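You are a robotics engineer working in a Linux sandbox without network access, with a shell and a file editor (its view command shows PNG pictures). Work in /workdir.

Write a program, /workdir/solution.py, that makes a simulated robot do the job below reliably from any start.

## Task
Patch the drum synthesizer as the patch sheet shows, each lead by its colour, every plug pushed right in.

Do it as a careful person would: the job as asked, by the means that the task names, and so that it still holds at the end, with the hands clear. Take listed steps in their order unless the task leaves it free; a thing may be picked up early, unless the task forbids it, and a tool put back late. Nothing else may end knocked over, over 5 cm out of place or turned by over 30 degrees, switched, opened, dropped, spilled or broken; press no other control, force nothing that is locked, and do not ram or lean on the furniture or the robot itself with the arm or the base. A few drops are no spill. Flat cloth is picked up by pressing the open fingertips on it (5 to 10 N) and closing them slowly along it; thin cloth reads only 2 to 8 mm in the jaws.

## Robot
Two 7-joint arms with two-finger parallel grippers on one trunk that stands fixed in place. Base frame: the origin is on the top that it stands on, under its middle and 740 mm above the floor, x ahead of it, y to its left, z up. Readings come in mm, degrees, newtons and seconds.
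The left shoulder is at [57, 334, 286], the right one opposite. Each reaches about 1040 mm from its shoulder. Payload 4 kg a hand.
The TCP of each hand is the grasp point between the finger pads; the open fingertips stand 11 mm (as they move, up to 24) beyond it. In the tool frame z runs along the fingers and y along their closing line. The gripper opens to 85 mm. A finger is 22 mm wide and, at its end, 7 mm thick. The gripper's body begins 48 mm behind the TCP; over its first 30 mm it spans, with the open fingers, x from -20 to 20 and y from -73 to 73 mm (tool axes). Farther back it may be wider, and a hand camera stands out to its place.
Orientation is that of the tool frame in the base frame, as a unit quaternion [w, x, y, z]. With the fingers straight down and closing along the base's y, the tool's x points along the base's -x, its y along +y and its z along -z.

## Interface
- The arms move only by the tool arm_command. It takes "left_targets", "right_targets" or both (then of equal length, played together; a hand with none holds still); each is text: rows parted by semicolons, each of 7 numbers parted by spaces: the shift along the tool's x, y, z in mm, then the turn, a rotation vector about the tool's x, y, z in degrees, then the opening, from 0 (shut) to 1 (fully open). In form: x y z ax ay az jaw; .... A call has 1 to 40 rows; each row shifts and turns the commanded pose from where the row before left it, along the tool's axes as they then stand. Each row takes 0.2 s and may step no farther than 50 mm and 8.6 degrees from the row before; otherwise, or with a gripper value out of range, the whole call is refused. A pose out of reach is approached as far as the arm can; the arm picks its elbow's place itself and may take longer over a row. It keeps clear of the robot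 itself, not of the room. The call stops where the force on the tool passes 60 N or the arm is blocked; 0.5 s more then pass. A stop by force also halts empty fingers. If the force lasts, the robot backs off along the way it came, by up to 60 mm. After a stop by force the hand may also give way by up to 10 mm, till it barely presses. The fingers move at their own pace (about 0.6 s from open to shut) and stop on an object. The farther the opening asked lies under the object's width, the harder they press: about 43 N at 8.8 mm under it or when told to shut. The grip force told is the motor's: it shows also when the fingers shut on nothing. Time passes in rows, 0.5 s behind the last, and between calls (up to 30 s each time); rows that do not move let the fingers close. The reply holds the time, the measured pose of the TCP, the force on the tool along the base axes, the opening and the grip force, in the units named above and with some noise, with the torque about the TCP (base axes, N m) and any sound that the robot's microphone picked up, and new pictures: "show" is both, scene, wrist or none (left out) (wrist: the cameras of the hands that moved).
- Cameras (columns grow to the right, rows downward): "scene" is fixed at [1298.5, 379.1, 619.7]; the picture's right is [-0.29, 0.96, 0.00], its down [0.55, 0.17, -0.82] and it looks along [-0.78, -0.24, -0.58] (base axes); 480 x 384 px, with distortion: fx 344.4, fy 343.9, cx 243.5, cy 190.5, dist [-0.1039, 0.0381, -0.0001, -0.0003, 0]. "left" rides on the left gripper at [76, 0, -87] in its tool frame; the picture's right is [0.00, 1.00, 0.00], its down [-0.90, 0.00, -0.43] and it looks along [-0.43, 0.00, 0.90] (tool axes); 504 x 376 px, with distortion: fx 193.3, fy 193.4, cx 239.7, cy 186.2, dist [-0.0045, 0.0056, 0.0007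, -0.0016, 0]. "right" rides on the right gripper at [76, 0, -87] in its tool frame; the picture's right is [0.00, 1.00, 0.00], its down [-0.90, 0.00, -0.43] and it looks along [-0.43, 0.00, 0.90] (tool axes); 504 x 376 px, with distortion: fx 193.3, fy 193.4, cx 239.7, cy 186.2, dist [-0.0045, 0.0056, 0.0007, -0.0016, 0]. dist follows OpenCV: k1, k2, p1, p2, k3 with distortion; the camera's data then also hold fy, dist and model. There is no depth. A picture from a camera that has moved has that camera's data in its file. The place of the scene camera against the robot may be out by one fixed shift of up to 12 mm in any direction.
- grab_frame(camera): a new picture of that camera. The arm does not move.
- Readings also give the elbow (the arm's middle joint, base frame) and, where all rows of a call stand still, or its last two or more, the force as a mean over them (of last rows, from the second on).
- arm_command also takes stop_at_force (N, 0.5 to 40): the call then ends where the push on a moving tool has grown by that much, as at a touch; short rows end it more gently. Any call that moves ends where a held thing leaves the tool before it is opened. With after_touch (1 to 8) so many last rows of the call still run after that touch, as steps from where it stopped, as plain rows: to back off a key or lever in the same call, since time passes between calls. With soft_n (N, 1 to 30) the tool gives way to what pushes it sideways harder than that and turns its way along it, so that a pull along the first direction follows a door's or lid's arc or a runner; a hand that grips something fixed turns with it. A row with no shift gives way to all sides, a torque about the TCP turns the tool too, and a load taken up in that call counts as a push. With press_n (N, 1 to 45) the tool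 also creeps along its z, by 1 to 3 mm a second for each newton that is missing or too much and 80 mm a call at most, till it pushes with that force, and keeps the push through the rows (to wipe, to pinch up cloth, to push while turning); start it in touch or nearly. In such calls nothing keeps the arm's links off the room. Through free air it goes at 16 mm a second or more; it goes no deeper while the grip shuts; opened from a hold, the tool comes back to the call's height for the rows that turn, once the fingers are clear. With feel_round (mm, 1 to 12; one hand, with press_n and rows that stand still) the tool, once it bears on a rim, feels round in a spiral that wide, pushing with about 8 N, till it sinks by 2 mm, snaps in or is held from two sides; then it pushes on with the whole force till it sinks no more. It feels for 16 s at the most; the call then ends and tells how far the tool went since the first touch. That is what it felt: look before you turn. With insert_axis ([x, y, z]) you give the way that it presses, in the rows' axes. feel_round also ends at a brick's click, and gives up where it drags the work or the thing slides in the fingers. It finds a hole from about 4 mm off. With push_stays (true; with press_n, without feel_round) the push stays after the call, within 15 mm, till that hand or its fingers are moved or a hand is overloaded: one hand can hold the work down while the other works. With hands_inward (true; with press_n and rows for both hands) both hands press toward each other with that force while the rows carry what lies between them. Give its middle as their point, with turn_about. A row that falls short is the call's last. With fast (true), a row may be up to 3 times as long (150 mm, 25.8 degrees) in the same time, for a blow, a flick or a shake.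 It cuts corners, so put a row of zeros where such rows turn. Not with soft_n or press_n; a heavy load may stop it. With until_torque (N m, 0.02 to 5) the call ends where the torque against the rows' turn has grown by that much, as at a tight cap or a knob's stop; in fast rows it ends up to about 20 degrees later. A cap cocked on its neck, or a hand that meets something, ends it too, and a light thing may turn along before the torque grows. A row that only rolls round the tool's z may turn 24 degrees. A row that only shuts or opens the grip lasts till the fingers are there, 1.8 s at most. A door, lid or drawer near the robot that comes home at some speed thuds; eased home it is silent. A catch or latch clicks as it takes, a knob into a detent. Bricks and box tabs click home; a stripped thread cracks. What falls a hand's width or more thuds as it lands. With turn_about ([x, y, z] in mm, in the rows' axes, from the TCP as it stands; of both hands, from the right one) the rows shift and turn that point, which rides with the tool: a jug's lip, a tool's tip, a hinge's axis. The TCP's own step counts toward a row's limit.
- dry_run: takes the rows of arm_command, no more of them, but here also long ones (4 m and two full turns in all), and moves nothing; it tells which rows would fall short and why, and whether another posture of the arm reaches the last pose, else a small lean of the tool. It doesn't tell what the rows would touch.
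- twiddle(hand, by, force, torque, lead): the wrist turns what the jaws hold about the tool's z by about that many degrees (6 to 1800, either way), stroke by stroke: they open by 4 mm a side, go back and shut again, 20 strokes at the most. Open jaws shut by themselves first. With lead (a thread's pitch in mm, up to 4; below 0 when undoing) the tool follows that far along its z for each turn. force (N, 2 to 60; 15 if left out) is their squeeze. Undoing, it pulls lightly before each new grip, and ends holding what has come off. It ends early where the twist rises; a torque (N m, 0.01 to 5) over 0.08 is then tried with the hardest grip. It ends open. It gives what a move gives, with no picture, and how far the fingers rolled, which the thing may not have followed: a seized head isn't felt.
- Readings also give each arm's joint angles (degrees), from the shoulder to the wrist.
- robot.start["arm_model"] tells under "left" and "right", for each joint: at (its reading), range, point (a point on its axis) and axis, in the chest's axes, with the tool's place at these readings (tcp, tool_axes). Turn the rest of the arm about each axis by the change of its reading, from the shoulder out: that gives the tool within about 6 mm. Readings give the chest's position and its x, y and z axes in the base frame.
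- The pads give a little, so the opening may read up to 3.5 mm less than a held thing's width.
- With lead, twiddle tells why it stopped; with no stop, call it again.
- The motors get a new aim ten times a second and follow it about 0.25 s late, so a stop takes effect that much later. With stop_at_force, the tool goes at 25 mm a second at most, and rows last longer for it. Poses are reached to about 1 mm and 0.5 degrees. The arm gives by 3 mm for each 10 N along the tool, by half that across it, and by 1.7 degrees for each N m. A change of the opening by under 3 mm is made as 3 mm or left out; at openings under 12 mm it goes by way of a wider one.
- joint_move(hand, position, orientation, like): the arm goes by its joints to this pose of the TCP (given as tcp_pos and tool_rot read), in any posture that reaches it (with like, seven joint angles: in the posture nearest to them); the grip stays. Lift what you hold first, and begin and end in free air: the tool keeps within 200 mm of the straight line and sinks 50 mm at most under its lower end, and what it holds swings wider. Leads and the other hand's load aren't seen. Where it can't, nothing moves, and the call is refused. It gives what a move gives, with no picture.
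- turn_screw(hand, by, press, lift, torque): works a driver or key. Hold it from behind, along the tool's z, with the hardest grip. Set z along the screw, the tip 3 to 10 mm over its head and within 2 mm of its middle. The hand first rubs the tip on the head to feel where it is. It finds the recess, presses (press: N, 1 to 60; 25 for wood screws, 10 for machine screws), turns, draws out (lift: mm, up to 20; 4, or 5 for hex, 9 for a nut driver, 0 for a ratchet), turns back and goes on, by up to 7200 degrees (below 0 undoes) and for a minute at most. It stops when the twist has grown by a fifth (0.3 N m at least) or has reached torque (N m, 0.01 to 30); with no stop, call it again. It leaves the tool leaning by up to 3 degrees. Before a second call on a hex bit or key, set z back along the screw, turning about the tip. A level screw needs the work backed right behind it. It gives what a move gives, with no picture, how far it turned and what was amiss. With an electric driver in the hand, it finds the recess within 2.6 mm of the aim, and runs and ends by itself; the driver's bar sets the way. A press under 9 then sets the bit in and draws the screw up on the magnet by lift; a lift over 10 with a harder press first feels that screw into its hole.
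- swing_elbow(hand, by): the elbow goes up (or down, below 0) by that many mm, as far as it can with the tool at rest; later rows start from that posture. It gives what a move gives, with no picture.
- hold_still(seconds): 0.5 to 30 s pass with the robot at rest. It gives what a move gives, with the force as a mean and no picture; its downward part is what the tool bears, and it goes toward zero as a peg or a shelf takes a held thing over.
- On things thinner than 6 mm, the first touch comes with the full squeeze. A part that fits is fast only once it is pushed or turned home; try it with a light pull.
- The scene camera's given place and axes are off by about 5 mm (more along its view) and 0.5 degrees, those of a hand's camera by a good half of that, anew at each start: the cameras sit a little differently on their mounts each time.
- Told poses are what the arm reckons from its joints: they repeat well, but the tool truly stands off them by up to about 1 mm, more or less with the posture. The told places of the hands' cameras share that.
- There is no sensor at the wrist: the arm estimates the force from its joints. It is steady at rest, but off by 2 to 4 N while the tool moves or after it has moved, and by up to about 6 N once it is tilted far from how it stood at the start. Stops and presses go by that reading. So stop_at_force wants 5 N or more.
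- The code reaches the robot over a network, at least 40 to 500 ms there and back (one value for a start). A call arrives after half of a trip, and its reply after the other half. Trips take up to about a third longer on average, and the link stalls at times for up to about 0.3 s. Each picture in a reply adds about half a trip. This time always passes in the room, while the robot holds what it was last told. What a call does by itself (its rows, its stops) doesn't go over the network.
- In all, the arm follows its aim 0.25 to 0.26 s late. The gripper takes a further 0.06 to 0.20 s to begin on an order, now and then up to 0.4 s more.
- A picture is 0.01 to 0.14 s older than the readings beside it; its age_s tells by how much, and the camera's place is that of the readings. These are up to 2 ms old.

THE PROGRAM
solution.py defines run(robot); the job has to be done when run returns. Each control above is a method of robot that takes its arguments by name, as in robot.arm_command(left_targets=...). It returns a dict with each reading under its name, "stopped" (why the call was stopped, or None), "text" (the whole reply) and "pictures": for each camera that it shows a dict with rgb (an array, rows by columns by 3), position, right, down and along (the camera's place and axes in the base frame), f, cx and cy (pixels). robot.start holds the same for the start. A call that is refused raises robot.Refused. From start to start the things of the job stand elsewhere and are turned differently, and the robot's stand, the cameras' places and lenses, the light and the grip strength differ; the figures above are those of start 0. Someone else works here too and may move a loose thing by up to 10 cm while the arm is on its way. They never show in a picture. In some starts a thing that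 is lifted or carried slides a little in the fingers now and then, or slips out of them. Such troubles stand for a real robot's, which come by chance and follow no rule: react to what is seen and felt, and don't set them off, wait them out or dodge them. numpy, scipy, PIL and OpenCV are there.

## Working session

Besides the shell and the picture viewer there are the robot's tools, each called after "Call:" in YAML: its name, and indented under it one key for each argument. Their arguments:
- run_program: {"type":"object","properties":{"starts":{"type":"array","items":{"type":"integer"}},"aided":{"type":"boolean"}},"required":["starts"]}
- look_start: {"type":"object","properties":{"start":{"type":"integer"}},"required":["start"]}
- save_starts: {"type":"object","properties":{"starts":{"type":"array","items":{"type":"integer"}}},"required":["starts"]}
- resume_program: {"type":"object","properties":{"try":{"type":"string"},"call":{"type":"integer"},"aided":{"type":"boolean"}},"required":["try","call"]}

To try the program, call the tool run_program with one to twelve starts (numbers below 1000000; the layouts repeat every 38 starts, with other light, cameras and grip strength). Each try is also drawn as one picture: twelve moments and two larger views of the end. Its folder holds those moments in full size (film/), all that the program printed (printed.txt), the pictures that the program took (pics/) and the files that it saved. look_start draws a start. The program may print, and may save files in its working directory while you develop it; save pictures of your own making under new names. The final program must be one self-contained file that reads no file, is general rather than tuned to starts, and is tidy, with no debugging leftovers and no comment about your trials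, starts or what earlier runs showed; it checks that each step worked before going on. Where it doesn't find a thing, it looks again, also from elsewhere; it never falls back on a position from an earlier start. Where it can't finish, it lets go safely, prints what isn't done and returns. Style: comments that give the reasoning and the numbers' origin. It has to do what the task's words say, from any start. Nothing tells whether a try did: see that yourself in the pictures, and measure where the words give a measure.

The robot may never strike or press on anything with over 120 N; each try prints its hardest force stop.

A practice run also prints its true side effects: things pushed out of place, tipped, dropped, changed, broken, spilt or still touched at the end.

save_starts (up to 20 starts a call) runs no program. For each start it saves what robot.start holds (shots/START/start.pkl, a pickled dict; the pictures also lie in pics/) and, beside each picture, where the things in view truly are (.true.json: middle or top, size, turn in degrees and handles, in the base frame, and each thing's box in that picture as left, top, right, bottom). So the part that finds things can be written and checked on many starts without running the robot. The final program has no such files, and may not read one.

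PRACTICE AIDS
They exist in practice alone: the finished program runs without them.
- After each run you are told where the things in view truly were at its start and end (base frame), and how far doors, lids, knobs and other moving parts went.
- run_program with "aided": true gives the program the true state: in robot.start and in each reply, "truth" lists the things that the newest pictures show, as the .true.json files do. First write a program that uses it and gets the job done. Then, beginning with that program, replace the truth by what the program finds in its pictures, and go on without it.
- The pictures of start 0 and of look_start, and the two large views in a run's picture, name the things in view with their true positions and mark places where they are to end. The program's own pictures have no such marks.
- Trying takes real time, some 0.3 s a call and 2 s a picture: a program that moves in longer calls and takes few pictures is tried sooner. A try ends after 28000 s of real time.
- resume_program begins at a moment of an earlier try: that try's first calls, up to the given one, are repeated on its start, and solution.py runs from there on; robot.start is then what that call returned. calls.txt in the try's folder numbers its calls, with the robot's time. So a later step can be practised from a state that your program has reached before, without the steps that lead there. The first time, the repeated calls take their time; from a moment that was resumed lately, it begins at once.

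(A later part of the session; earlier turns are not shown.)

```bash
cd /workdir && cat src/30_panel.py
```

```text
# ---------------------------------------------------------------------------
# The synthesizer and its patch sheet. Both carry the same drawing; its sizes
# were measured in calibrated pictures. On the drawing u runs to the right and
# v to the front, from the first jack of the first module.
# ---------------------------------------------------------------------------

JACK_PITCH = np.array([56.0, 46.0])
JACKS = list(itertools.product(range(4), range(4)))     # (module, row)
KNOB_V = -47.0
PANEL_Z = 61.0                                          # a 50 mm case on an 11 mm board
BOARD_Z = 11.0
DRAWING_MIDDLE = np.array([84.0, 48.0])
MODULE_COLOURS = np.array([(238, 220, 178), (172, 190, 190), (235, 186, 146), (186, 196, 138)], np.float32)
MOUNT_ERROR = np.repeat([2.0, 0.3], 3)                  # as the interface tells them
POSTURE_ERROR = np.repeat([0.6, 0.12], 3)
SHEET_SCALE = 1.08
SHEET_LEAN = 30.0
SHEET_EDGES = ((-48.0, -114.0), (378.0, 191.0))         # an A3 page, in mm from its first jack


def drawing(u, v, frame):
    """The panel's coloured modules, jacks and knobs inside a frame of one colour."""
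    module = np.clip(np.round(u / JACK_PITCH[0]), 0, 3)
    row = np.clip(np.round(v / JACK_PITCH[1]), 0, 3)
    du = u - module * JACK_PITCH[0]
    image = MODULE_COLOURS[module.astype(int)]
    image[np.hypot(du, v - row * JACK_PITCH[1]) < 5.5] = 70
    image[np.hypot(du, v - KNOB_V) < 10.5] = 50
    off = np.maximum(np.abs(u - DRAWING_MIDDLE[0]) - 112, np.abs(v - DRAWING_MIDDLE[1]) - 116)
    image[off > 0] = 50
    image[off > 6] = frame
    return image, (off < 11).astype(np.float32)


def tints(rgb):
    """Log brightness and two log colour ratios: a cast only shifts these."""
    r, g, b = np.moveaxis(np.log(rgb + 12.0), -1, 0)
    return np.stack([(r + g + b) / 6, (r - b) * 2, (g - (r + b) / 2) * 4], -1).astype(np.float32)


def likeness(image, template, mask):
    """Normalised correlation of a masked colour template at every place."""
    n = mask.sum()
    template = (template - np.tensordot(mask, template, 2) / n) * mask[..., None]
    power = cv2.matchTemplate((image * image).sum(2), mask, cv2.TM_CCORR)
    for channel in cv2.split(image):
        power -= cv2.matchTemplate(channel, mask, cv2.TM_CCORR) ** 2 / n
    match = cv2.matchTemplate(image, template.astype(np.float32), cv2.TM_CCORR)
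    return match / np.sqrt(np.maximum(power, n * 0.02) * (template ** 2).sum())


def peak(scores):
    """The highest value and its column and row, to a fraction of a cell."""
    j, i = np.unravel_index(scores.argmax(), scores.shape)
    place = np.array([i, j], float)
    for k, line in enumerate((scores[j, max(i - 1, 0):i + 2], scores[max(j - 1, 0):j + 2, i])):
        if len(line) == 3:
            place[k] += (line[0] - line[2]) / (2 * (line[0] + line[2] - 2 * line[1]) - 1e-9)
    return scores[j, i], place


class Panel:
    """Where the synthesizer stands."""

    def __init__(self, origin, yaw):
        self.origin, self.yaw = np.array(origin, float), yaw
        self.right, self.front = heading(yaw), heading(yaw - 90)

    def place(self, u, v, z=None):
        p = self.origin + u * self.right + v * self.front
        return p if z is None else np.array([p[0], p[1], z])

    def jack(self, jack):
        return self.place(*JACK_PITCH * jack)

    def grid(self, us, vs):
        return plane_grid(self.origin, self.right, self.front, us, vs)

    def local(self, points):
        """Points as u, v and the height over the table."""
        return (points - self.origin * (1, 1, 0)) @ np.array([self.right, self.front, UP]).T

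    @property
    def middle(self):
        return self.place(*DRAWING_MIDDLE)


def search_panel(view, middle, reach, yaws, cell):
    """Looks for the panel in a top view of its plane; gives a score and a Panel."""
    n = int(175 / cell)
    span = np.arange(-int(reach / cell) - n, int(reach / cell) + n + 1) * cell
    grid = plane_grid(np.array([*middle[:2], PANEL_Z]), heading(0), heading(90), span, span)
    image = tints(view.sample(view.rgb, grid))
    seen = view.sample(view.seen, grid) > 0.5
    if not seen.any():
        return 0.0, None
    image[~seen] = image[seen].mean(0)
    offsets = plane_grid(np.zeros(3), heading(0), heading(90), *[np.arange(-n, n + 1) * cell] * 2)
    best = 0.0, None
    for yaw in yaws:
        right, front = heading(yaw), heading(yaw - 90)
        template, mask = drawing(offsets @ right + DRAWING_MIDDLE[0], offsets @ front + DRAWING_MIDDLE[1], 50)
        score, place = peak(likeness(image, tints(cv2.GaussianBlur(template, (0, 0), 0.8)), mask))
        if score > best[0]:
            centre = grid[n, n] + np.r_[place * cell, 0]
            best = score, Panel(centre - DRAWING_MIDDLE[0] * right - DRAWING_MIDDLE[1] * front, yaw)
    return best


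def spot_jacks(view, panel, reach):
    """The pixels of the empty jacks that lie within reach of where they should."""
    cell, half = 0.5, 10.0
    span = np.arange(-half - reach, half + reach + cell / 2, cell)
    grey = view.rgb.mean(2)
    found = {}
    for jack in JACKS:
        centre = panel.jack(jack)
        grid = plane_grid(centre, panel.right, panel.front, span, span)
        n = int(round(reach / cell))
        if view.sample(view.seen, grid[n:-n, n:-n]).min() < 0.5:
            continue
        # A 7 mm hole in a grey 15 mm ring, blurred as the camera's pixels blur it.
        r = np.hypot(*np.meshgrid(span[n:-n], span[n:-n]))
        ring = np.select([r < 3.5, r < 7.5], [0.0, 0.55], 1.0).astype(np.float32)
        pixels = view.project([centre, centre + panel.right, centre + panel.front])
        blur = np.clip(0.8 / cell / np.linalg.norm(pixels[1:] - pixels[0], axis=1), 0.7, 6)
        ring = cv2.GaussianBlur(ring, (0, 0), blur[0], sigmaY=blur[1])
        score, place = peak(cv2.matchTemplate(view.sample(grey, grid), ring, cv2.TM_CCOEFF_NORMED))
        du, dv = place * cell - reach
        if score > 0.85 and max(abs(du), abs(dv)) < reach - cell:
            found[jack] = view.project(centre + du * panel.right + dv * panel.front)
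    return found


def jack_misses(view, panel, jacks):
    """In units of the 0.25 pixels to which a jack is found."""
    return (view.project([panel.jack(j) for j in jacks]) - list(jacks.values())).ravel() / 0.25


def adjust(panel, views, names, reach):
    """Fits the panel's pose and the cameras' mounts to the jacks seen in views.

    Each view may be off a little by itself, since the arm stands off its told
    pose. Gives the panel, the mounts and the rms miss in pixels.
    """
    sightings = [(view, spot_jacks(view, panel, reach)) for view in views]
    sightings = [(view, jacks) for view, jacks in sightings if len(jacks) >= 4]
    if len(sightings) < 2:
        raise Trouble('the jacks were seen in too few pictures')
    spread = np.r_[np.tile(MOUNT_ERROR, len(names)), np.tile(POSTURE_ERROR, len(sightings))]

    def unpack(x):
        errors = x[3:].reshape(-1, 6)
        return Panel((x[0], x[1], PANEL_Z), x[2]), dict(zip(names, errors)), errors[len(names):]

    def misses(x):
        trial, mounts, postures = unpack(x)
        for (view, _), posture in zip(sightings, postures):
            view.correct(mounts[view.name] + posture)
        return np.concatenate([jack_misses(view, trial, jacks) for view, jacks in sightings] + [x[3:] / spread])

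    x = least_squares(misses, np.r_[panel.origin[:2], panel.yaw, spread * 0], loss='soft_l1').x
    return *unpack(x)[:2], 0.25 * np.sqrt(np.mean(misses(x)[:-len(spread)] ** 2))


def register(view, panel, mount):
    """Corrects one view by the jacks that it shows, if it shows enough."""
    jacks = spot_jacks(view, panel, 3.5)

    def misses(posture):
        view.correct(mount + posture)
        return np.r_[jack_misses(view, panel, jacks), posture / POSTURE_ERROR]

    if len(jacks) >= 3:
        view.correct(mount + least_squares(misses, np.zeros(6), loss='soft_l1').x)


def white_balance(views, face):
    """The gains that give the modules on the panel or the sheet their own colours.
    Glare only adds light, so the darker half of the samples is used."""
    steps = np.arange(4)
    grid = face.grid(np.add.outer(steps * JACK_PITCH[0], (-18, 18)).ravel(), steps * JACK_PITCH[1])
    ratios = np.vstack([(view.sample(view.rgb, grid) / np.repeat(MODULE_COLOURS, 2, 0))
                        [view.sample(view.seen, grid) > 0.5] for view in views])
    if len(ratios) < 8:
        return np.ones(3, np.float32)
    level = ratios.mean(1)
    return (1 / np.median(ratios[level <= np.median(level)], 0)).astype(np.float32)


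class Sheet:
    """Where the patch sheet stands: its first jack, its turn and its lean."""

    def __init__(self, origin, yaw, lean):
        self.origin, self.yaw, self.lean = np.array(origin, float), yaw, lean
        self.right = heading(yaw)
        self.down = heading(yaw - 90) * np.sin(np.radians(lean)) - UP * np.cos(np.radians(lean))
        self.normal = np.cross(self.down, self.right)

    def grid(self, us, vs):
        return plane_grid(self.origin, self.right * SHEET_SCALE, self.down * SHEET_SCALE, us, vs)

    @property
    def corners(self):
        return plane_grid(self.origin, self.right, self.down, *zip(*SHEET_EDGES)).reshape(-1, 3)

    def distance(self, points):
        """From the page, and from the stand that fills the wedge behind it."""
        (left, top), (right, bottom) = SHEET_EDGES
        local = (points - self.origin) @ np.array([self.right, self.down, self.normal]).T
        depth = 5 + np.clip(local[..., 1] - top, 0, None) * np.tan(np.radians(self.lean))
        local[..., 2] = np.where(local[..., 2] < 0, np.minimum(local[..., 2] + depth, 0), local[..., 2])
        return box_distance(local, (left, top, -1), (right, bottom + 20, 1))


def search_sheet(view, panel):
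    """Looks for the sheet, which stands on the table behind the synthesizer."""
    cell = 4.0
    us, vs = np.arange(-44, 213, cell), np.arange(-80, 177, cell)
    template, mask = drawing(*np.meshgrid(us, vs), (225, 205, 185))
    template = tints(cv2.GaussianBlur(template, (0, 0), 0.8))
    # The dots, which differ from patch to patch, are left out of the match.
    for jack in JACKS:
        mask[np.hypot(*np.meshgrid(us - jack[0] * JACK_PITCH[0], vs - jack[1] * JACK_PITCH[1])) < 13] = 0
    image = tints(view.rgb)
    best = 0.0, None
    wide, tall = np.arange(-500, 400, cell), np.arange(-120, 217, cell)
    height = SHEET_EDGES[1][1] * np.cos(np.radians(SHEET_LEAN))
    for swing, v in itertools.product(range(-24, 25, 4), range(-400, -150, 15)):
        sheet = Sheet(panel.place(-200, v, height), panel.yaw + swing, SHEET_LEAN)
        score, place = peak(likeness(view.sample(image, sheet.grid(wide, tall)), template, mask))
        if score > best[0]:
            du, dv = place * cell + (wide[0] - us[0], tall[0] - vs[0])
            best = score, Sheet(sheet.grid([du], [dv])[0, 0], sheet.yaw, sheet.lean)
    if best[1] is None:
        return best

    def unlike(x):
        return -likeness(view.sample(image, Sheet(x[:3], *x[3:]).grid(us, vs)), template, mask)[0, 0]

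    x = np.r_[best[1].origin, best[1].yaw, best[1].lean]
    fit = minimize(unlike, x, method='Nelder-Mead', options=dict(
        initial_simplex=np.vstack([x, x + np.diag([6, 6, 6, 3, 3])]), xatol=0.2, fatol=1e-4))
    return -fit.fun, Sheet(fit.x[:3], *fit.x[3:])
```

```bash
cd /workdir && cat src/40_leads.py src/50_room.py
```

```text
# ---------------------------------------------------------------------------
# The leads. A plug is a chrome pin, a coloured barrel and a black strain
# relief; sizes and colours were measured in calibrated, balanced pictures.
# ---------------------------------------------------------------------------

PIN, BARREL, RELIEF = 30.0, 28.0, 10.0
PIN_RADIUS, RADIUS, RELIEF_RADIUS = 3.1, 7.0, 4.4
LEAD_COLOURS = {'red': (200, 45, 40), 'blue': (50, 80, 150), 'yellow': (240, 195, 45),
                'green': (55, 125, 55), 'purple': (110, 55, 150), 'white': (235, 228, 212)}
WOOD, DARK_WOOD, BOARD_COLOUR = (180, 135, 80), (90, 50, 30), (120, 97, 78)


class Plug(namedtuple('Plug', 'middle axis')):
    """The middle of the barrel and the direction of the pin."""

    @property
    def tip(self):
        return self.middle + self.axis * (BARREL / 2 + PIN)

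    @property
    def tail(self):
        return self.middle - self.axis * (BARREL / 2 + RELIEF)

    def in_tool(self, p, R):
        return Plug((self.middle - p) @ R, self.axis @ R)

    def in_base(self, p, R):
        return Plug(p + R @ self.middle, R @ self.axis)

    def distance(self, points):
        end = self.axis * (BARREL / 2 - RADIUS / 2)
        return np.minimum(segment_distance(points, self.middle - end, self.middle + end) - RADIUS,
                          segment_distance(points, self.tail, self.tip) - PIN_RADIUS)


def hue(rgb):
    """Two log colour ratios, which shade hardly changes."""
    return tints(np.asarray(rgb, np.float32))[..., 1:] / np.float32((2, 3))


def ramp(value, none, full):
    return np.clip((value - none) / (full - none), 0, 1)


def colourness(rgb, colour):
    """From 0 to 1, how much nearer each pixel is to a lead's colour than to any other."""
    rivals = [value for name, value in LEAD_COLOURS.items() if name != colour] + [WOOD, DARK_WOOD]
    if colour != 'white':
        rivals += [BOARD_COLOUR, *MODULE_COLOURS]
    hues = hue(rgb)
    own, *others = [np.linalg.norm(hues - hue(value), axis=-1) for value in [LEAD_COLOURS[colour]] + rivals]
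    share = ramp(np.min(others, 0) - own, -0.3, 0.3)
    return share * ramp(rgb.mean(-1), 90, 160) if colour == 'white' else share


def darkness(rgb):
    return ramp(rgb.max(-1), 120, 60)


def read_patch(view, sheet):
    """The two jacks of each colour, from the dots on the sheet's drawing."""
    span = np.arange(-7.0, 7.5)
    disc = np.hypot(*np.meshgrid(span, span)) <= 7
    rgb = view.rgb * white_balance([view], sheet)
    patch = {}
    for jack in JACKS:
        grid = sheet.grid(span + jack[0] * JACK_PITCH[0], span + jack[1] * JACK_PITCH[1])
        if view.sample(view.seen, grid).min() < 0.5:
            raise Trouble('a part of the sheet is hidden')
        # Another lead's line may cross a dot, but covers less than half of it.
        dot = view.sample(rgb, grid)
        share, colour = max((colourness(dot, colour)[disc].mean(), colour) for colour in LEAD_COLOURS)
        if share > (0.7 if colour == 'white' else 0.4):
            patch.setdefault(colour, []).append(jack)
    if not patch or any(len(jacks) != 2 for jacks in patch.values()):
        raise Trouble('the dots on the sheet do not pair up')
    return patch


def plug_layers(view, colour):
    """A picture prepared for plug_evidence: its tints, how much a pixel or one
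    beside it has the colour, how dark it is, and whether it is seen."""
    own = cv2.dilate(colourness(view.rgb, colour), np.ones((3, 3)))
    return np.dstack([np.log(view.rgb + 25), view.seen]), np.dstack([own, darkness(view.rgb), view.seen])


def plug_evidence(view, layers, middles, axes):
    """How well a picture bears out each of many plug poses, feature by feature.

    Points just inside and outside the outline should differ, the barrel should
    have its colour and the relief should be dark. Each feature counts above 0
    where it is there, below 0 where it is not, and 0 where it is hidden.
    """
    sight = middles - view.position
    pixel = np.linalg.norm(sight, axis=1)[:, None, None] / view.lens['f']
    sight = unit(sight)
    side = unit(np.cross(axes, sight))
    ahead = np.cross(sight, side)                       # along the axis as the picture shows it
    near = np.cross(axes, side)

    def at(along, across):
        along, across = (a.ravel()[:, None] for a in np.broadcast_arrays(along, across))
        return middles[:, None] + along * axes[:, None] + across * side[:, None]

    def edge(points, outward, coloured):
        inner, outer = (view.sample(layers[0], points + outward[:, None] * pixel * k) for k in (-0.9, 0.9))
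        step = inner[..., :3] - outer[..., :3]
        # A change of colour tells more than one of brightness, which shadows make too.
        step = np.linalg.norm(step - 0.6 * step.mean(-1, keepdims=True), axis=-1)
        weight = 0.25 + 0.75 * view.sample(layers[1], points)[..., 0] if coloured else 1.0
        return np.mean((weight * step / (step + 0.18) - 0.25) * inner[..., 3] * outer[..., 3], 1)

    half, both = BARREL / 2, np.array([[-1.0], [1.0]])
    angles = np.radians(np.linspace(-45, 45, 5))[:, None]
    arc = np.sin(angles) * side[:, None] + np.cos(angles) * near[:, None]
    features = []
    for sign, neck in ((-1, RELIEF_RADIUS), (1, PIN_RADIUS)):
        # On an end that faces the camera, the colour goes on to the pin or relief.
        rim = np.where(sign * np.sum(axes * sight, 1) < 0, neck, RADIUS)[:, None, None]
        features += [
            edge(at(np.linspace(2 - half, half - 2, 9), sign * RADIUS), sign * side, True),
            edge(at(sign * half, 0) + arc * rim, sign * ahead, True),
            edge(at(half + np.linspace(3, PIN - 4, 9), sign * PIN_RADIUS), sign * side, False)]
    fill = view.sample(layers[1], at(np.linspace(3 - half, half - 3, 6), both * 3.5))
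    relief = view.sample(layers[1], at(-half - np.linspace(4, RELIEF - 2, 3), both))
    return np.array(features + [np.mean((fill[..., 0] - 0.6) * fill[..., 2], 1),
                                np.mean((relief[..., 1] - 0.6) * relief[..., 2], 1)])


def fit_plug(views, colour, guess, frame, spread):
    """The plug near a guess that the views bear out best, and the evidence in each.

    frame holds three directions: along the guess, and two across it. spread
    tells how far the guess may be off along them (mm), and how far it may point
    off toward the last two (degrees). Ever narrower clouds of poses are tried,
    each drawn round the best of the one before.
    """
    layers = [plug_layers(view, colour) for view in views]
    spread, random = np.array(spread, float), np.random.default_rng(0)

    def plugs(x):
        return guess.middle + x[:, :3] @ frame, unit(guess.axis + np.radians(x[:, 3:]) @ frame[1:])

    def evidence(x):
        return np.array([plug_evidence(view, layer, *plugs(x)) for view, layer in zip(views, layers)])

    mean, cover = np.zeros(5), np.diag(spread ** 2)
    for count in (1500, 600, 400, 300, 300, 200, 200, 200, 200):
        x = random.multivariate_normal(mean, cover, count)
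        scores = evidence(x).sum((0, 1)) - 0.02 * np.sum((x / spread) ** 2, 1)
        best = x[np.argsort(scores)[-30:]]
        mean, cover = best.mean(0), 1.3 * np.cov(best.T) + 0.1 * cover
    middles, axes = plugs(mean[None])
    return Plug(middles[0], axes[0]), evidence(mean[None])[..., 0]


def convincing(evidence):
    """A plug in clear view scores 2 to 3; a cord, a print or a shadow under 1.2."""
    return evidence.sum() > 1.3 and evidence[-2] > 0.1


def level_frame(plug):
    """Along a plug, level across it, and up across it."""
    side = unit(np.cross(UP, plug.axis))
    return np.array([plug.axis, side, np.cross(plug.axis, side)])


def search_plugs(view, colour, ground):
    """The lying plugs of a colour in one picture, best first.

    A filter shaped like a plug is run over a top view, which is laid on the
    heights that ground gives. Its peaks are then put to the test of fit_plug.
    """
    cell = 2.0
    span = np.arange(-150, 151) * cell
    grid = plane_grid(view.position * (1, 1, 0), heading(0), heading(90), span, span)
    grid[..., 2] = ground(grid) + RADIUS
    seen = view.sample(view.seen, grid)
    own = view.sample(colourness(view.rgb, colour), grid) * seen
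    dark = view.sample(darkness(view.rgb), grid) * seen
    offsets = plane_grid(np.zeros(3), heading(0), heading(90), *[np.arange(-22, 23) * cell] * 2)

    def area(yaw, first, last, inner, outer):
        along, across = offsets @ heading(yaw), np.abs(offsets @ heading(yaw + 90))
        mask = (along >= first) & (along <= last) & (across >= inner) & (across <= outer)
        return mask.astype(np.float32) / mask.sum()

    yaws, half, scores = np.arange(0, 360, 10), BARREL / 2, []
    for yaw in yaws:
        barrel = area(yaw, 2 - half, half - 2, 0, RADIUS - 1.5)
        flanks = area(yaw, -half, half, RADIUS + 2, RADIUS + 7)
        relief = area(yaw, -half - RELIEF + 1, -half - 2, 0, 2.5)
        pin = area(yaw, half + 2, half + 20, 0, 2.5)
        cord = area(yaw, -half - RELIEF - 16, -half - RELIEF - 2, 0, 2)
        scores.append(cv2.filter2D(own, -1, barrel - 0.7 * flanks - 0.3 * relief + 0.3 * cord)
                      + cv2.filter2D(dark, -1, 0.5 * relief - 0.25 * pin - 0.25 * flanks))
    score, direction = np.max(scores, 0), yaws[np.argmax(scores, 0)]
    peaks = np.argwhere((score == cv2.dilate(score, np.ones((7, 7)))) & (score > 0.7))
    found = []
    for peak_cell in sorted(map(tuple, peaks), key=lambda at: -score[at])[:6]:
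        guess = Plug(grid[peak_cell], heading(direction[peak_cell]))
        plug, evidence = fit_plug([view], colour, guess, level_frame(guess), (2, 2, 1.5, 5, 3))
        if convincing(evidence[0]) and all(np.linalg.norm(plug.middle - other.middle) > 10 for _, other in found):
            found.append((evidence.sum(), plug))
    return [plug for _, plug in sorted(found, key=lambda entry: -entry[0])]


# ---------------------------------------------------------------------------
# What the hand has to keep clear of, and the poses that follow from it
# ---------------------------------------------------------------------------

CASE = ((-40.0, -73.0, 0.0), (208.0, 168.0, PANEL_Z + 1))       # u, v, height
BOARD = ((-373.0, -109.0, -20.0), (225.0, 202.0, BOARD_Z))
KNOBS = ((-12.0, KNOB_V - 12, 0.0), (180.0, KNOB_V + 12, PANEL_Z + 17))
GRIP_OPENING = 26.0                 # leaves 6 mm on each side of the barrel
BITE = 6.3                          # how far the fingers reach below a lying plug's axis


class Room:
    """The synthesizer, the sheet, and the plugs as they were last seen."""

    def __init__(self, panel):
        self.panel, self.sheet = panel, None
        self.seated = {}            # jack: colour
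        self.lying = {}             # colour: plugs

    def standing(self, jack):
        return Plug(self.panel.jack(jack) + UP * BARREL / 2, -UP)

    def block(self, box):
        return np.array([self.panel.place(*corner) for corner in itertools.product(*zip(*box))])

    def ground(self, points):
        flat = self.panel.local(points) * (1, 1, 0)
        return np.select([box_distance(flat, *box) <= 0 for box in (CASE, BOARD)], [PANEL_Z, BOARD_Z], 0.0)

    def gap(self, points, besides=None):
        """The least distance from the points to anything, less a margin for how
        well its place is known. The fingers may all but touch the ground."""
        local = self.panel.local(points)
        gaps = [box_distance(local, *CASE) - 3, box_distance(local, *KNOBS) - 6,
                np.linalg.norm(points[:, :2], axis=1) - 90]             # the robot's trunk
        if min(local[:, 2].min(), box_distance(local, *BOARD).min()) < -0.5:
            return -1.0
        if self.sheet:
            gaps.append(self.sheet.distance(points) - 25)
        low = points[points[:, 2] < PANEL_Z + 60]
        plugs = [*map(self.standing, self.seated), *itertools.chain(*self.lying.values())]
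        if len(low):
            gaps += [plug.distance(low) - 1 for plug in plugs
                     if besides is None or np.linalg.norm(plug.middle - besides.middle) > 12]
        return min(gap.min() for gap in gaps)

    def clearance(self, poses, opening, besides=None):
        return min(self.gap(pose.to_base(hand_points(opening)), besides) for pose in poses)

    def cord_clearance(self, pose):
        """From the cords, which leave the seated plugs straight up for some 40 mm."""
        points = pose.to_base(hand_points(GRIP_OPENING))
        tails = [self.standing(jack).tail for jack in self.seated]
        return min([segment_distance(points, tail, tail + UP * 40).min() for tail in tails] + [15.0])


class Grasp(namedtuple('Grasp', 'lean skew flipped')):
    """A way to take a plug by its barrel.

    The hand leans back over the cord, so that it need not lie flat when the
    plug is upright; flipped, it leans over the pin. A skew swings the hand away
    from a wall, and the closing pads then turn the plug into line with them.
    """

    def pose(self, plug):
        sign = -1 if self.flipped else 1
        ahead = sign * plug.axis @ turn(UP * self.skew).T
        up = level_frame(Plug(plug.middle, ahead))[2]
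        # The finger's upper corner stays 6 mm short of the barrel's front.
        back = min(2 * HALF_FINGER * np.cos(np.radians(self.lean)) - BARREL / 2 + 6, HALF_FINGER)
        return Pose.placing((-HALF_FINGER, 0, fingertip(2 * RADIUS)), plug.middle - back * ahead - BITE * up,
                            yaw_of(ahead), self.lean + np.degrees(np.arcsin(ahead[2])))

    def held(self):
        """The plug in the tool frame, once the fingers have shut."""
        plug, pose = Plug(np.zeros(3), heading(0)), self._replace(skew=0).pose(Plug(np.zeros(3), heading(0)))
        return plug.in_tool(pose.p, pose.R)


def upright(held, tip, yaw):
    """The pose that holds a plug pin down, with its tip at a place."""
    return Pose.placing(held.tip, tip, yaw, np.degrees(np.arctan2(held.axis[2], held.axis[0])) - 90)
```

```bash
cd /workdir && cat src/60_job.py
```

```text
# ---------------------------------------------------------------------------
# The job
# ---------------------------------------------------------------------------

TRAVEL_Z = 230.0                    # the fingertips pass over the loops of finished leads
CARRY_Z = 190.0                     # lower, so that the lead's other plug is dragged less
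LOOK_OPENING = 50.0
TOUCH = 9.0                         # N; the force reading is off by up to 4 N while moving
PUSH = 40.0                         # N; plugs go home under at most 45 N


class Job:
    """The arm nearer to the synthesizer does the work. The other one holds its
    camera beside the panel, to see from the side how a plug sits in the fingers."""

    def __init__(self, robot):
        self.robot = robot
        readings = dict(robot.start)
        self.hand, self.watcher = (Arm(robot, name, readings) for name in ('left', 'right'))
        self.room = self.post = None
        self.patch = {}
        self.holding = None

    @property
    def panel(self):
        return self.room.panel

    @property
    def front(self):
        return self.panel.yaw - 90

    # ----- getting about -----

    def route(self, goal, height):
        """A clear way up, across and down that the arm can follow, or None."""
        here, goal = self.hand.pose, self.hand.unwound(goal)
        for z in (height, height + 70, height + 140, height + 210):
            path = [here.at_height(max(z, here.p[2])), goal.at_height(max(z, goal.p[2])), goal]
            if self.room.clearance(trace(path, 30, 10), round(self.hand.opening)) > 0:
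                return path if self.hand.reaches(*path) else None
        return None

    def travel(self, goal, height=TRAVEL_Z):
        path = self.route(goal, height)
        if path is None:
            raise Trouble('no clear way within reach')
        self.hand.go(*path)

    def look_from(self, u, v, z, yaw, pitch):
        """A picture with the camera at this place over the panel's plane."""
        self.hand.opening = FULL_OPENING
        self.travel(Pose.placing(CAMERA, self.panel.place(u, v, z), yaw, pitch), 0)
        return self.hand.picture()

    # ----- the survey -----

    def scene(self):
        view = View('scene', self.robot.grab_frame(camera='scene')['pictures']['scene'])
        view.hide(self.hand.parts() + self.watcher.parts())
        return view

    def find_panel(self, view):
        """Finds the synthesizer roughly, and brings both arms to it."""
        _, panel = search_panel(view, (500, 0), 600, range(0, 360, 4), 4)
        if panel is None:
            raise Trouble('the synthesizer is not in view')
        self.room = Room(panel)
        self.hand, self.watcher = sorted((self.hand, self.watcher),
                                         key=lambda arm: np.linalg.norm(arm.shoulder - panel.middle))
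        # The watcher stands as far round toward the panel's front as it reaches.
        home = yaw_of(self.watcher.shoulder - panel.middle)
        sign = np.sign(wrap(self.front - home))
        for swing, distance in ((75, 290), (65, 310), (55, 330), (40, 330)):
            bearing = home + sign * swing
            self.post = Pose.placing(CAMERA, panel.middle * (1, 1, 0) + heading(bearing) * distance + UP * 240,
                                     bearing + sign * 155, 70)
            if self.watcher.unfold(self.rest):
                break
        else:
            raise Trouble('no place beside the synthesizer is within reach')
        if not self.hand.unfold(Pose.placing(CAMERA, panel.place(50, 60, 400), self.front - 90, 15)):
            raise Trouble('the synthesizer is out of reach')

    @property
    def rest(self):
        """Where the watcher waits, out of the way of the hand and the cords."""
        return self.post.moved(UP * 70 - heading(self.post.yaw) * 120)

    def calibrate(self):
        """Fixes the panel's pose and both cameras' mounts from views at several angles."""
        views = [self.look_from(84, 60, 290, self.front - 90, 15)]
        score, panel = search_panel(views[0], self.panel.middle, 60, self.panel.yaw + np.arange(-8, 8.1), 2)
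        if score < 0.4:
            raise Trouble('the synthesizer is not where it seemed to be')
        self.room = Room(panel)
        self.watcher.opening = FULL_OPENING
        self.watcher.go(self.post)
        views.append(self.watcher.picture())
        self.watcher.go(self.rest)
        views.append(self.look_from(-50, 60, 230, self.front - 90, -20))
        views.append(self.look_from(84, 40, 270, self.front, 20))
        arms = self.hand, self.watcher
        for reach in (8, 3.5):
            panel, mounts, miss = adjust(panel, views, [arm.name for arm in arms], reach)
        if miss > 0.6:
            raise Trouble('the pictures of the panel do not agree')
        self.room = Room(panel)
        for arm in arms:
            arm.mount = mounts[arm.name]
            arm.gains = arm.gains * white_balance([view for view in views if view.name == arm.name], panel)
        note('panel', score, panel.origin, panel.yaw, mounts, miss)

    def read_sheet(self):
        looks = [functools.partial(self.look_from, u, 0, z, self.front, -25) for u, z in ((-170, 340), (-220, 380))]
        for look in (looks[0], self.scene, looks[1], self.scene):
            try:
                view = look()
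                score, sheet = search_sheet(view, self.panel)
                if score > 0.5:
                    self.room.sheet, self.patch = sheet, read_patch(view, sheet)
                    return
            except Trouble as trouble:
                note('sheet', trouble)
                continue
        raise Trouble('the patch sheet could not be read')

    def survey(self):
        view = View('scene', self.robot.start['pictures']['scene'])
        for attempt in range(3):
            for arm in (self.hand, self.watcher):
                # Even after the 50 mm that a move by the joints may sink, this is above the sheet.
                arm.call(arm.rows_along([arm.pose.at_height(max(arm.p[2], 380 + 40 * attempt))]))
            try:
                self.find_panel(self.scene() if attempt else view)
                self.calibrate()
                return self.read_sheet()
            except Trouble as trouble:
                note('survey', trouble)
                if attempt == 2:
                    raise

    # ----- finding plugs -----

    def plugs_in(self, view, colour):
        """The loose plugs of a colour; on the panel only if there is none beside it."""
        room = self.room
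        view.hide([room.sheet.corners] + [room.block(((u - 9, v - 9, PANEL_Z), (u + 9, v + 9, PANEL_Z + 38)))
                                          for u, v in (JACK_PITCH * jack for jack in room.seated)])
        beside = copy.copy(view)
        beside.seen = view.seen.copy()
        beside.hide([room.block(CASE)])
        return search_plugs(beside, colour, room.ground)

    def overlook(self, u, v):
        """A picture from above a place. A far place needs a hand that leans back more."""
        for pitch in (20, 35, 50):
            try:
                return self.look_from(u, v - pitch - 25, 280, self.front, pitch)
            except Trouble:
                continue
        return None

    def take_stock(self):
        """Notes where the leads lie, from a picture on each side of the synthesizer."""
        for place in ((-200, 110), (330, 0)):
            view = self.overlook(*place)
            for colour in self.patch if view else ():
                if len(self.room.lying.get(colour, ())) < 2:
                    self.room.lying[colour] = self.plugs_in(view, colour)[:2]
        note('stock', {c: [self.panel.local(p.middle)[:2].round().tolist() for p in P] for c, P in self.room.lying.items()})

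    def find(self, colour):
        """A new picture with the loose plugs of a lead, looking first where they last were."""
        last = [self.panel.local(plug.middle)[:2] for plug in self.room.lying.get(colour, ())]
        middle = np.mean(last, 0) if last else DRAWING_MIDDLE
        places = [(-170, 110), (330, 20), (84, 70), (-170, -30), (330, -130), (300, 150), (84, 190), (-330, 110)]
        places.sort(key=lambda place: np.linalg.norm(place - middle))
        for place in ([np.clip(middle, (-230, -130), (340, 150))] if last else []) + places:
            view = self.overlook(*place)
            plugs = self.plugs_in(view, colour) if view else []
            if plugs:
                self.room.lying[colour] = plugs[:len(self.open_jacks(colour))]
                return view
        self.room.lying[colour] = []
        raise Trouble(f'no loose {colour} plug is in sight')

    def open_jacks(self, colour):
        return [jack for jack in self.patch[colour] if jack not in self.room.seated]

    # ----- taking and laying down -----

    def grounded(self, plug):
        """The plug, raised if a fit has put it into the ground."""
        ends = np.array([plug.middle + plug.axis * BARREL / 2, plug.middle - plug.axis * BARREL / 2])
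        floor = self.room.ground(plug.middle) + RADIUS
        if ends[:, 2].max() < floor + 3:
            return Plug(np.r_[plug.middle[:2], floor], unit(plug.axis * (1, 1, 0)))
        return Plug(np.r_[plug.middle[:2], max(plug.middle[2], floor)], plug.axis)

    def fits(self, grasp, plug):
        """Whether the hand can come straight down onto a plug, and turn it into line."""
        pose = grasp.pose(plug)
        above = pose.moved(UP * 60)
        return (self.room.clearance(trace([above, pose], 15), GRIP_OPENING, plug) > 0
                and self.room.clearance([above], LOOK_OPENING, plug) > 0)

    def yaws_for(self, held, jack):
        """The turns of the hand in which it can seat a plug, best first."""
        place = self.panel.jack(jack)
        # Across the watcher's line of sight, and leaning toward the robot.
        bearing, outward = yaw_of(self.post.p - place), self.hand.outward(place)
        best = max((bearing - 75, bearing + 75), key=lambda yaw: abs(wrap(yaw - outward)))
        poses = [upright(held, place - UP * (PIN + 3), best + swing) for swing in range(-45, 61, 15)]
        poses = [pose for pose in poses if self.room.clearance([pose], GRIP_OPENING) > -4]
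        poses.sort(key=lambda pose: abs(pose.yaw - best) - 3 * self.room.cord_clearance(pose))
        return [pose.yaw for pose in poses]

    def direct_grasps(self, plug, jack):
        """The grasps from which a plug can go into its jack, best first."""
        grasps = [Grasp(lean, skew, False) for lean in (63, 58, 53, 48) for skew in (0, 10, -10, 20, -20, 28, -28)]
        grasps.sort(key=lambda grasp: abs(grasp.skew) - 1.5 * grasp.lean)
        return (grasp for grasp in grasps if self.fits(grasp, plug) and self.yaws_for(grasp.held(), jack))

    def staging_grasps(self, plug):
        grasps = [Grasp(lean, skew, flipped) for lean in (0, 20, 40) for flipped in (False, True)
                  for skew in (0, 15, -15, 28, -28)]
        grasps.sort(key=lambda grasp: abs(grasp.skew) + abs(grasp.lean - 20) / 4)
        return (grasp for grasp in grasps if self.fits(grasp, plug))

    def first_in_reach(self, grasps, plug):
        """The first grasp that the arm reaches with a few degrees to spare, and the way there."""
        for grasp in itertools.islice(grasps, 12):
            pose = grasp.pose(plug)
            path = self.route(pose.moved(UP * 60), TRAVEL_Z)
            if path and self.hand.reaches(*path, pose._replace(yaw=pose.yaw - 6), pose._replace(yaw=pose.yaw + 6)):
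                return grasp, path
        return None

    def take(self, colour, plug, overview, grasp, path):
        """Goes over a plug, looks again, and takes it up; gives the plug in the tool frame."""
        hand = self.hand
        hand.opening = LOOK_OPENING
        hand.go(*path)
        seen, evidence = fit_plug([overview, hand.picture()], colour, plug, level_frame(plug), (3, 3, 3, 4, 6))
        note('take', colour, self.panel.local(seen.middle), seen.axis * 100, evidence.sum(1), grasp)
        if not convincing(evidence[1]):
            raise Trouble('the plug is no longer where it was')
        plug = self.grounded(seen)
        pose = grasp.pose(plug)
        if self.room.clearance([pose], GRIP_OPENING, plug) < -2:
            raise Trouble('there is no room for the hand')
        hand.opening = GRIP_OPENING
        hand.go(pose.moved(UP * 45), pose.moved(UP * 24), step=20)
        self.lower(pose)
        hand.set_fingers(0)
        note('  grip', hand.width, hand.reading('finger_force'), hand.p - pose.p, hand.force)
        self.holding = colour
        if abs(hand.width - 2 * RADIUS) > 2.5:
            raise Trouble('the fingers did not close on the barrel')
        hand.go(hand.pose.moved(UP * 70), step=25)
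        self.check_grip()
        self.room.lying[colour] = [other for other in self.room.lying[colour]
                                   if np.linalg.norm(other.middle - plug.middle) > 15]
        return grasp.held()

    def lower(self, pose):
        """Comes down by feel; ending a cord's thickness short will do."""
        why = self.hand.call(self.hand.rows_along([pose], step=5) + [STILL], stop_at_force=TOUCH)
        if np.linalg.norm(self.hand.p - pose.p) > 5:
            raise Trouble(why or 'the hand did not get down')

    def check_grip(self):
        if abs(self.hand.width - 2 * RADIUS) > 2.5:
            raise Trouble('the plug has left the fingers')

    def let_go(self, opening=GRIP_OPENING, rise=60):
        """Opens and rises by feel, in case a cord has caught on a finger."""
        hand = self.hand
        hand.set_fingers(opening)
        self.holding = None
        why = hand.call(hand.rows_along([hand.pose.moved(UP * rise)], step=5), stop_at_force=TOUCH)
        if why:
            note('  rise', why)

    def restage(self, colour, grasp, jack):
        """Lays the held plug down near by, where it can be taken the right way."""
        panel, here = self.panel, self.hand.pose
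        places = [(u, v) for u in (-125, -165, -205, 290, 330) for v in (130, 90, 50, 10)]
        spots = [Plug(panel.place(u, v, 0), heading(self.front + swing)) for u, v in places
                 for swing in (0, 25 * np.sign(u))]
        spots = [self.grounded(spot) for spot in spots]
        anchors = [panel.jack(done) for done in self.patch[colour] if done in self.room.seated]
        # A seated lead reaches 300 mm over the ground without being pulled straight.
        spots = [spot for spot in spots if all(np.linalg.norm(spot.tail - anchor) < 300 for anchor in anchors)]
        spots.sort(key=lambda spot: np.linalg.norm((spot.middle - here.p)[:2]))
        level = grasp._replace(skew=0)
        for spot in spots:
            if (self.room.gap(np.linspace(spot.tip, spot.tail, 8)) > 25 and self.fits(level, spot)
                    and self.fits(Grasp(58, 0, False), spot)):
                pose = level.pose(spot)
                path = self.route(pose.moved(UP * 25), 100 if self.same_side(spot.middle, here.p) else CARRY_Z)
                if path:
                    note('  restage', panel.local(spot.middle), yaw_of(spot.axis))
                    self.hand.go(*path)
                    self.lower(pose)
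                    self.let_go()
                    self.room.lying[colour].append(spot)
                    return
        raise Trouble('there is no free place to lay the plug')

    def same_side(self, a, b):
        u = self.panel.local(np.array([a, b]))[:, 0]
        return (u < CASE[0][0] - 40).all() or (u > CASE[1][0] + 40).all()

    # ----- plugging in -----

    def measure(self, colour, held):
        """The held plug in the tool frame, from both cameras, each set right by the jacks."""
        hand = self.hand
        views = [hand.picture(), self.watcher.picture()]
        for view, arm in zip(views, (hand, self.watcher)):
            register(view, self.panel, arm.mount)
        guess = held.in_base(hand.p, hand.R)
        closing = hand.R[:, 1]
        frame = np.array([guess.axis, closing, np.cross(guess.axis, closing)])
        plug, evidence = fit_plug(views, colour, guess, frame, (3, 0.7, 2, 0.7, 4))
        note('  held', frame @ (plug.middle - guess.middle), np.degrees(frame[1:] @ plug.axis), (evidence * 100).round())
        return plug.in_tool(hand.p, hand.R)

    def insert(self, colour, jack, held):
        hand, place = self.hand, self.panel.jack(jack)
        for yaw in self.yaws_for(held, jack):
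            path = self.route(upright(held, place + UP * 35, yaw), CARRY_Z)
            if path and hand.reaches(*path, upright(held, place - UP * 45, yaw)._replace(pitch=path[-1].pitch - 5)):
                break
        else:
            raise Trouble('the jack is out of reach')
        hand.go(*path, step=30)
        self.check_grip()
        self.watcher.go(self.post)
        held = self.measure(colour, held)
        self.watcher.go(self.rest)
        pose = upright(held, place + UP * 5, yaw)
        hand.go(pose, step=15)
        hand.go(pose)
        note('  entry', jack, yaw, pose.pitch, held.in_base(hand.p, hand.R).tip - place, hand.force)
        why = hand.call([STILL] * 2, press_n=PUSH, feel_round=4, insert_axis=(-UP @ hand.R).tolist())
        note('  push', held.in_base(hand.p, hand.R).tip - place, turn_between(pose.R, hand.R), hand.force, hand.heard, why)
        snapped = 'snap' in hand.heard
        self.let_go(rise=40)
        view = hand.picture()
        if snapped:
            self.room.seated[jack] = colour
        else:
            raise Trouble('the plug did not snap in')

    def plug_one(self, colour):
        """Brings one plug of a lead a step nearer to its jack."""
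        overview = self.find(colour)
        plugs = [self.grounded(plug) for plug in self.room.lying[colour]]
        # The nearer plug goes first, to the nearer jack, so that the other is dragged least.
        plugs.sort(key=lambda plug: np.linalg.norm(plug.middle - self.panel.middle))
        jack = min(self.open_jacks(colour), key=lambda jack: np.linalg.norm(self.panel.jack(jack) - plugs[0].middle))
        note('plugs', colour, [(self.panel.local(p.middle).round(), round(wrap(yaw_of(p.axis) - self.front))) for p in plugs])
        self.hand.opening = LOOK_OPENING
        for plug in plugs:
            plan = self.first_in_reach(self.direct_grasps(plug, jack), plug)
            if plan:
                return self.insert(colour, jack, self.take(colour, plug, overview, *plan))
        for plug in plugs:
            plan = self.first_in_reach(self.staging_grasps(plug), plug)
            if plan:
                self.take(colour, plug, overview, *plan)
                return self.restage(colour, plan[0], jack)
        raise Trouble(f'no {colour} plug can be taken')

    def recover(self):
        if self.holding:
            self.let_go()
        self.hand.call(self.hand.rows_along([self.hand.pose.at_height(max(self.hand.p[2], TRAVEL_Z))]))

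    def work(self):
        self.survey()
        self.take_stock()
        failures = dict.fromkeys(self.patch, 0)

        def order(colour):
            plugs = self.room.lying.get(colour) or [Plug(self.panel.place(1000, 0), UP)]
            u = self.panel.local(plugs[0].middle)[0]
            return failures[colour], len(self.open_jacks(colour)), u > 0, abs(u)

        for _ in range(30):
            todo = [colour for colour in self.patch if self.open_jacks(colour) and failures[colour] < 2]
            if not todo:
                break
            colour = min(todo, key=order)
            try:
                self.plug_one(colour)
            except Trouble as trouble:
                note('TROUBLE', colour, trouble)
                failures[colour] += 1
                self.recover()
        self.recover()


def run(robot):
    job = Job(robot)
    job.work()
    print(len(job.room.seated), 'seated')
```

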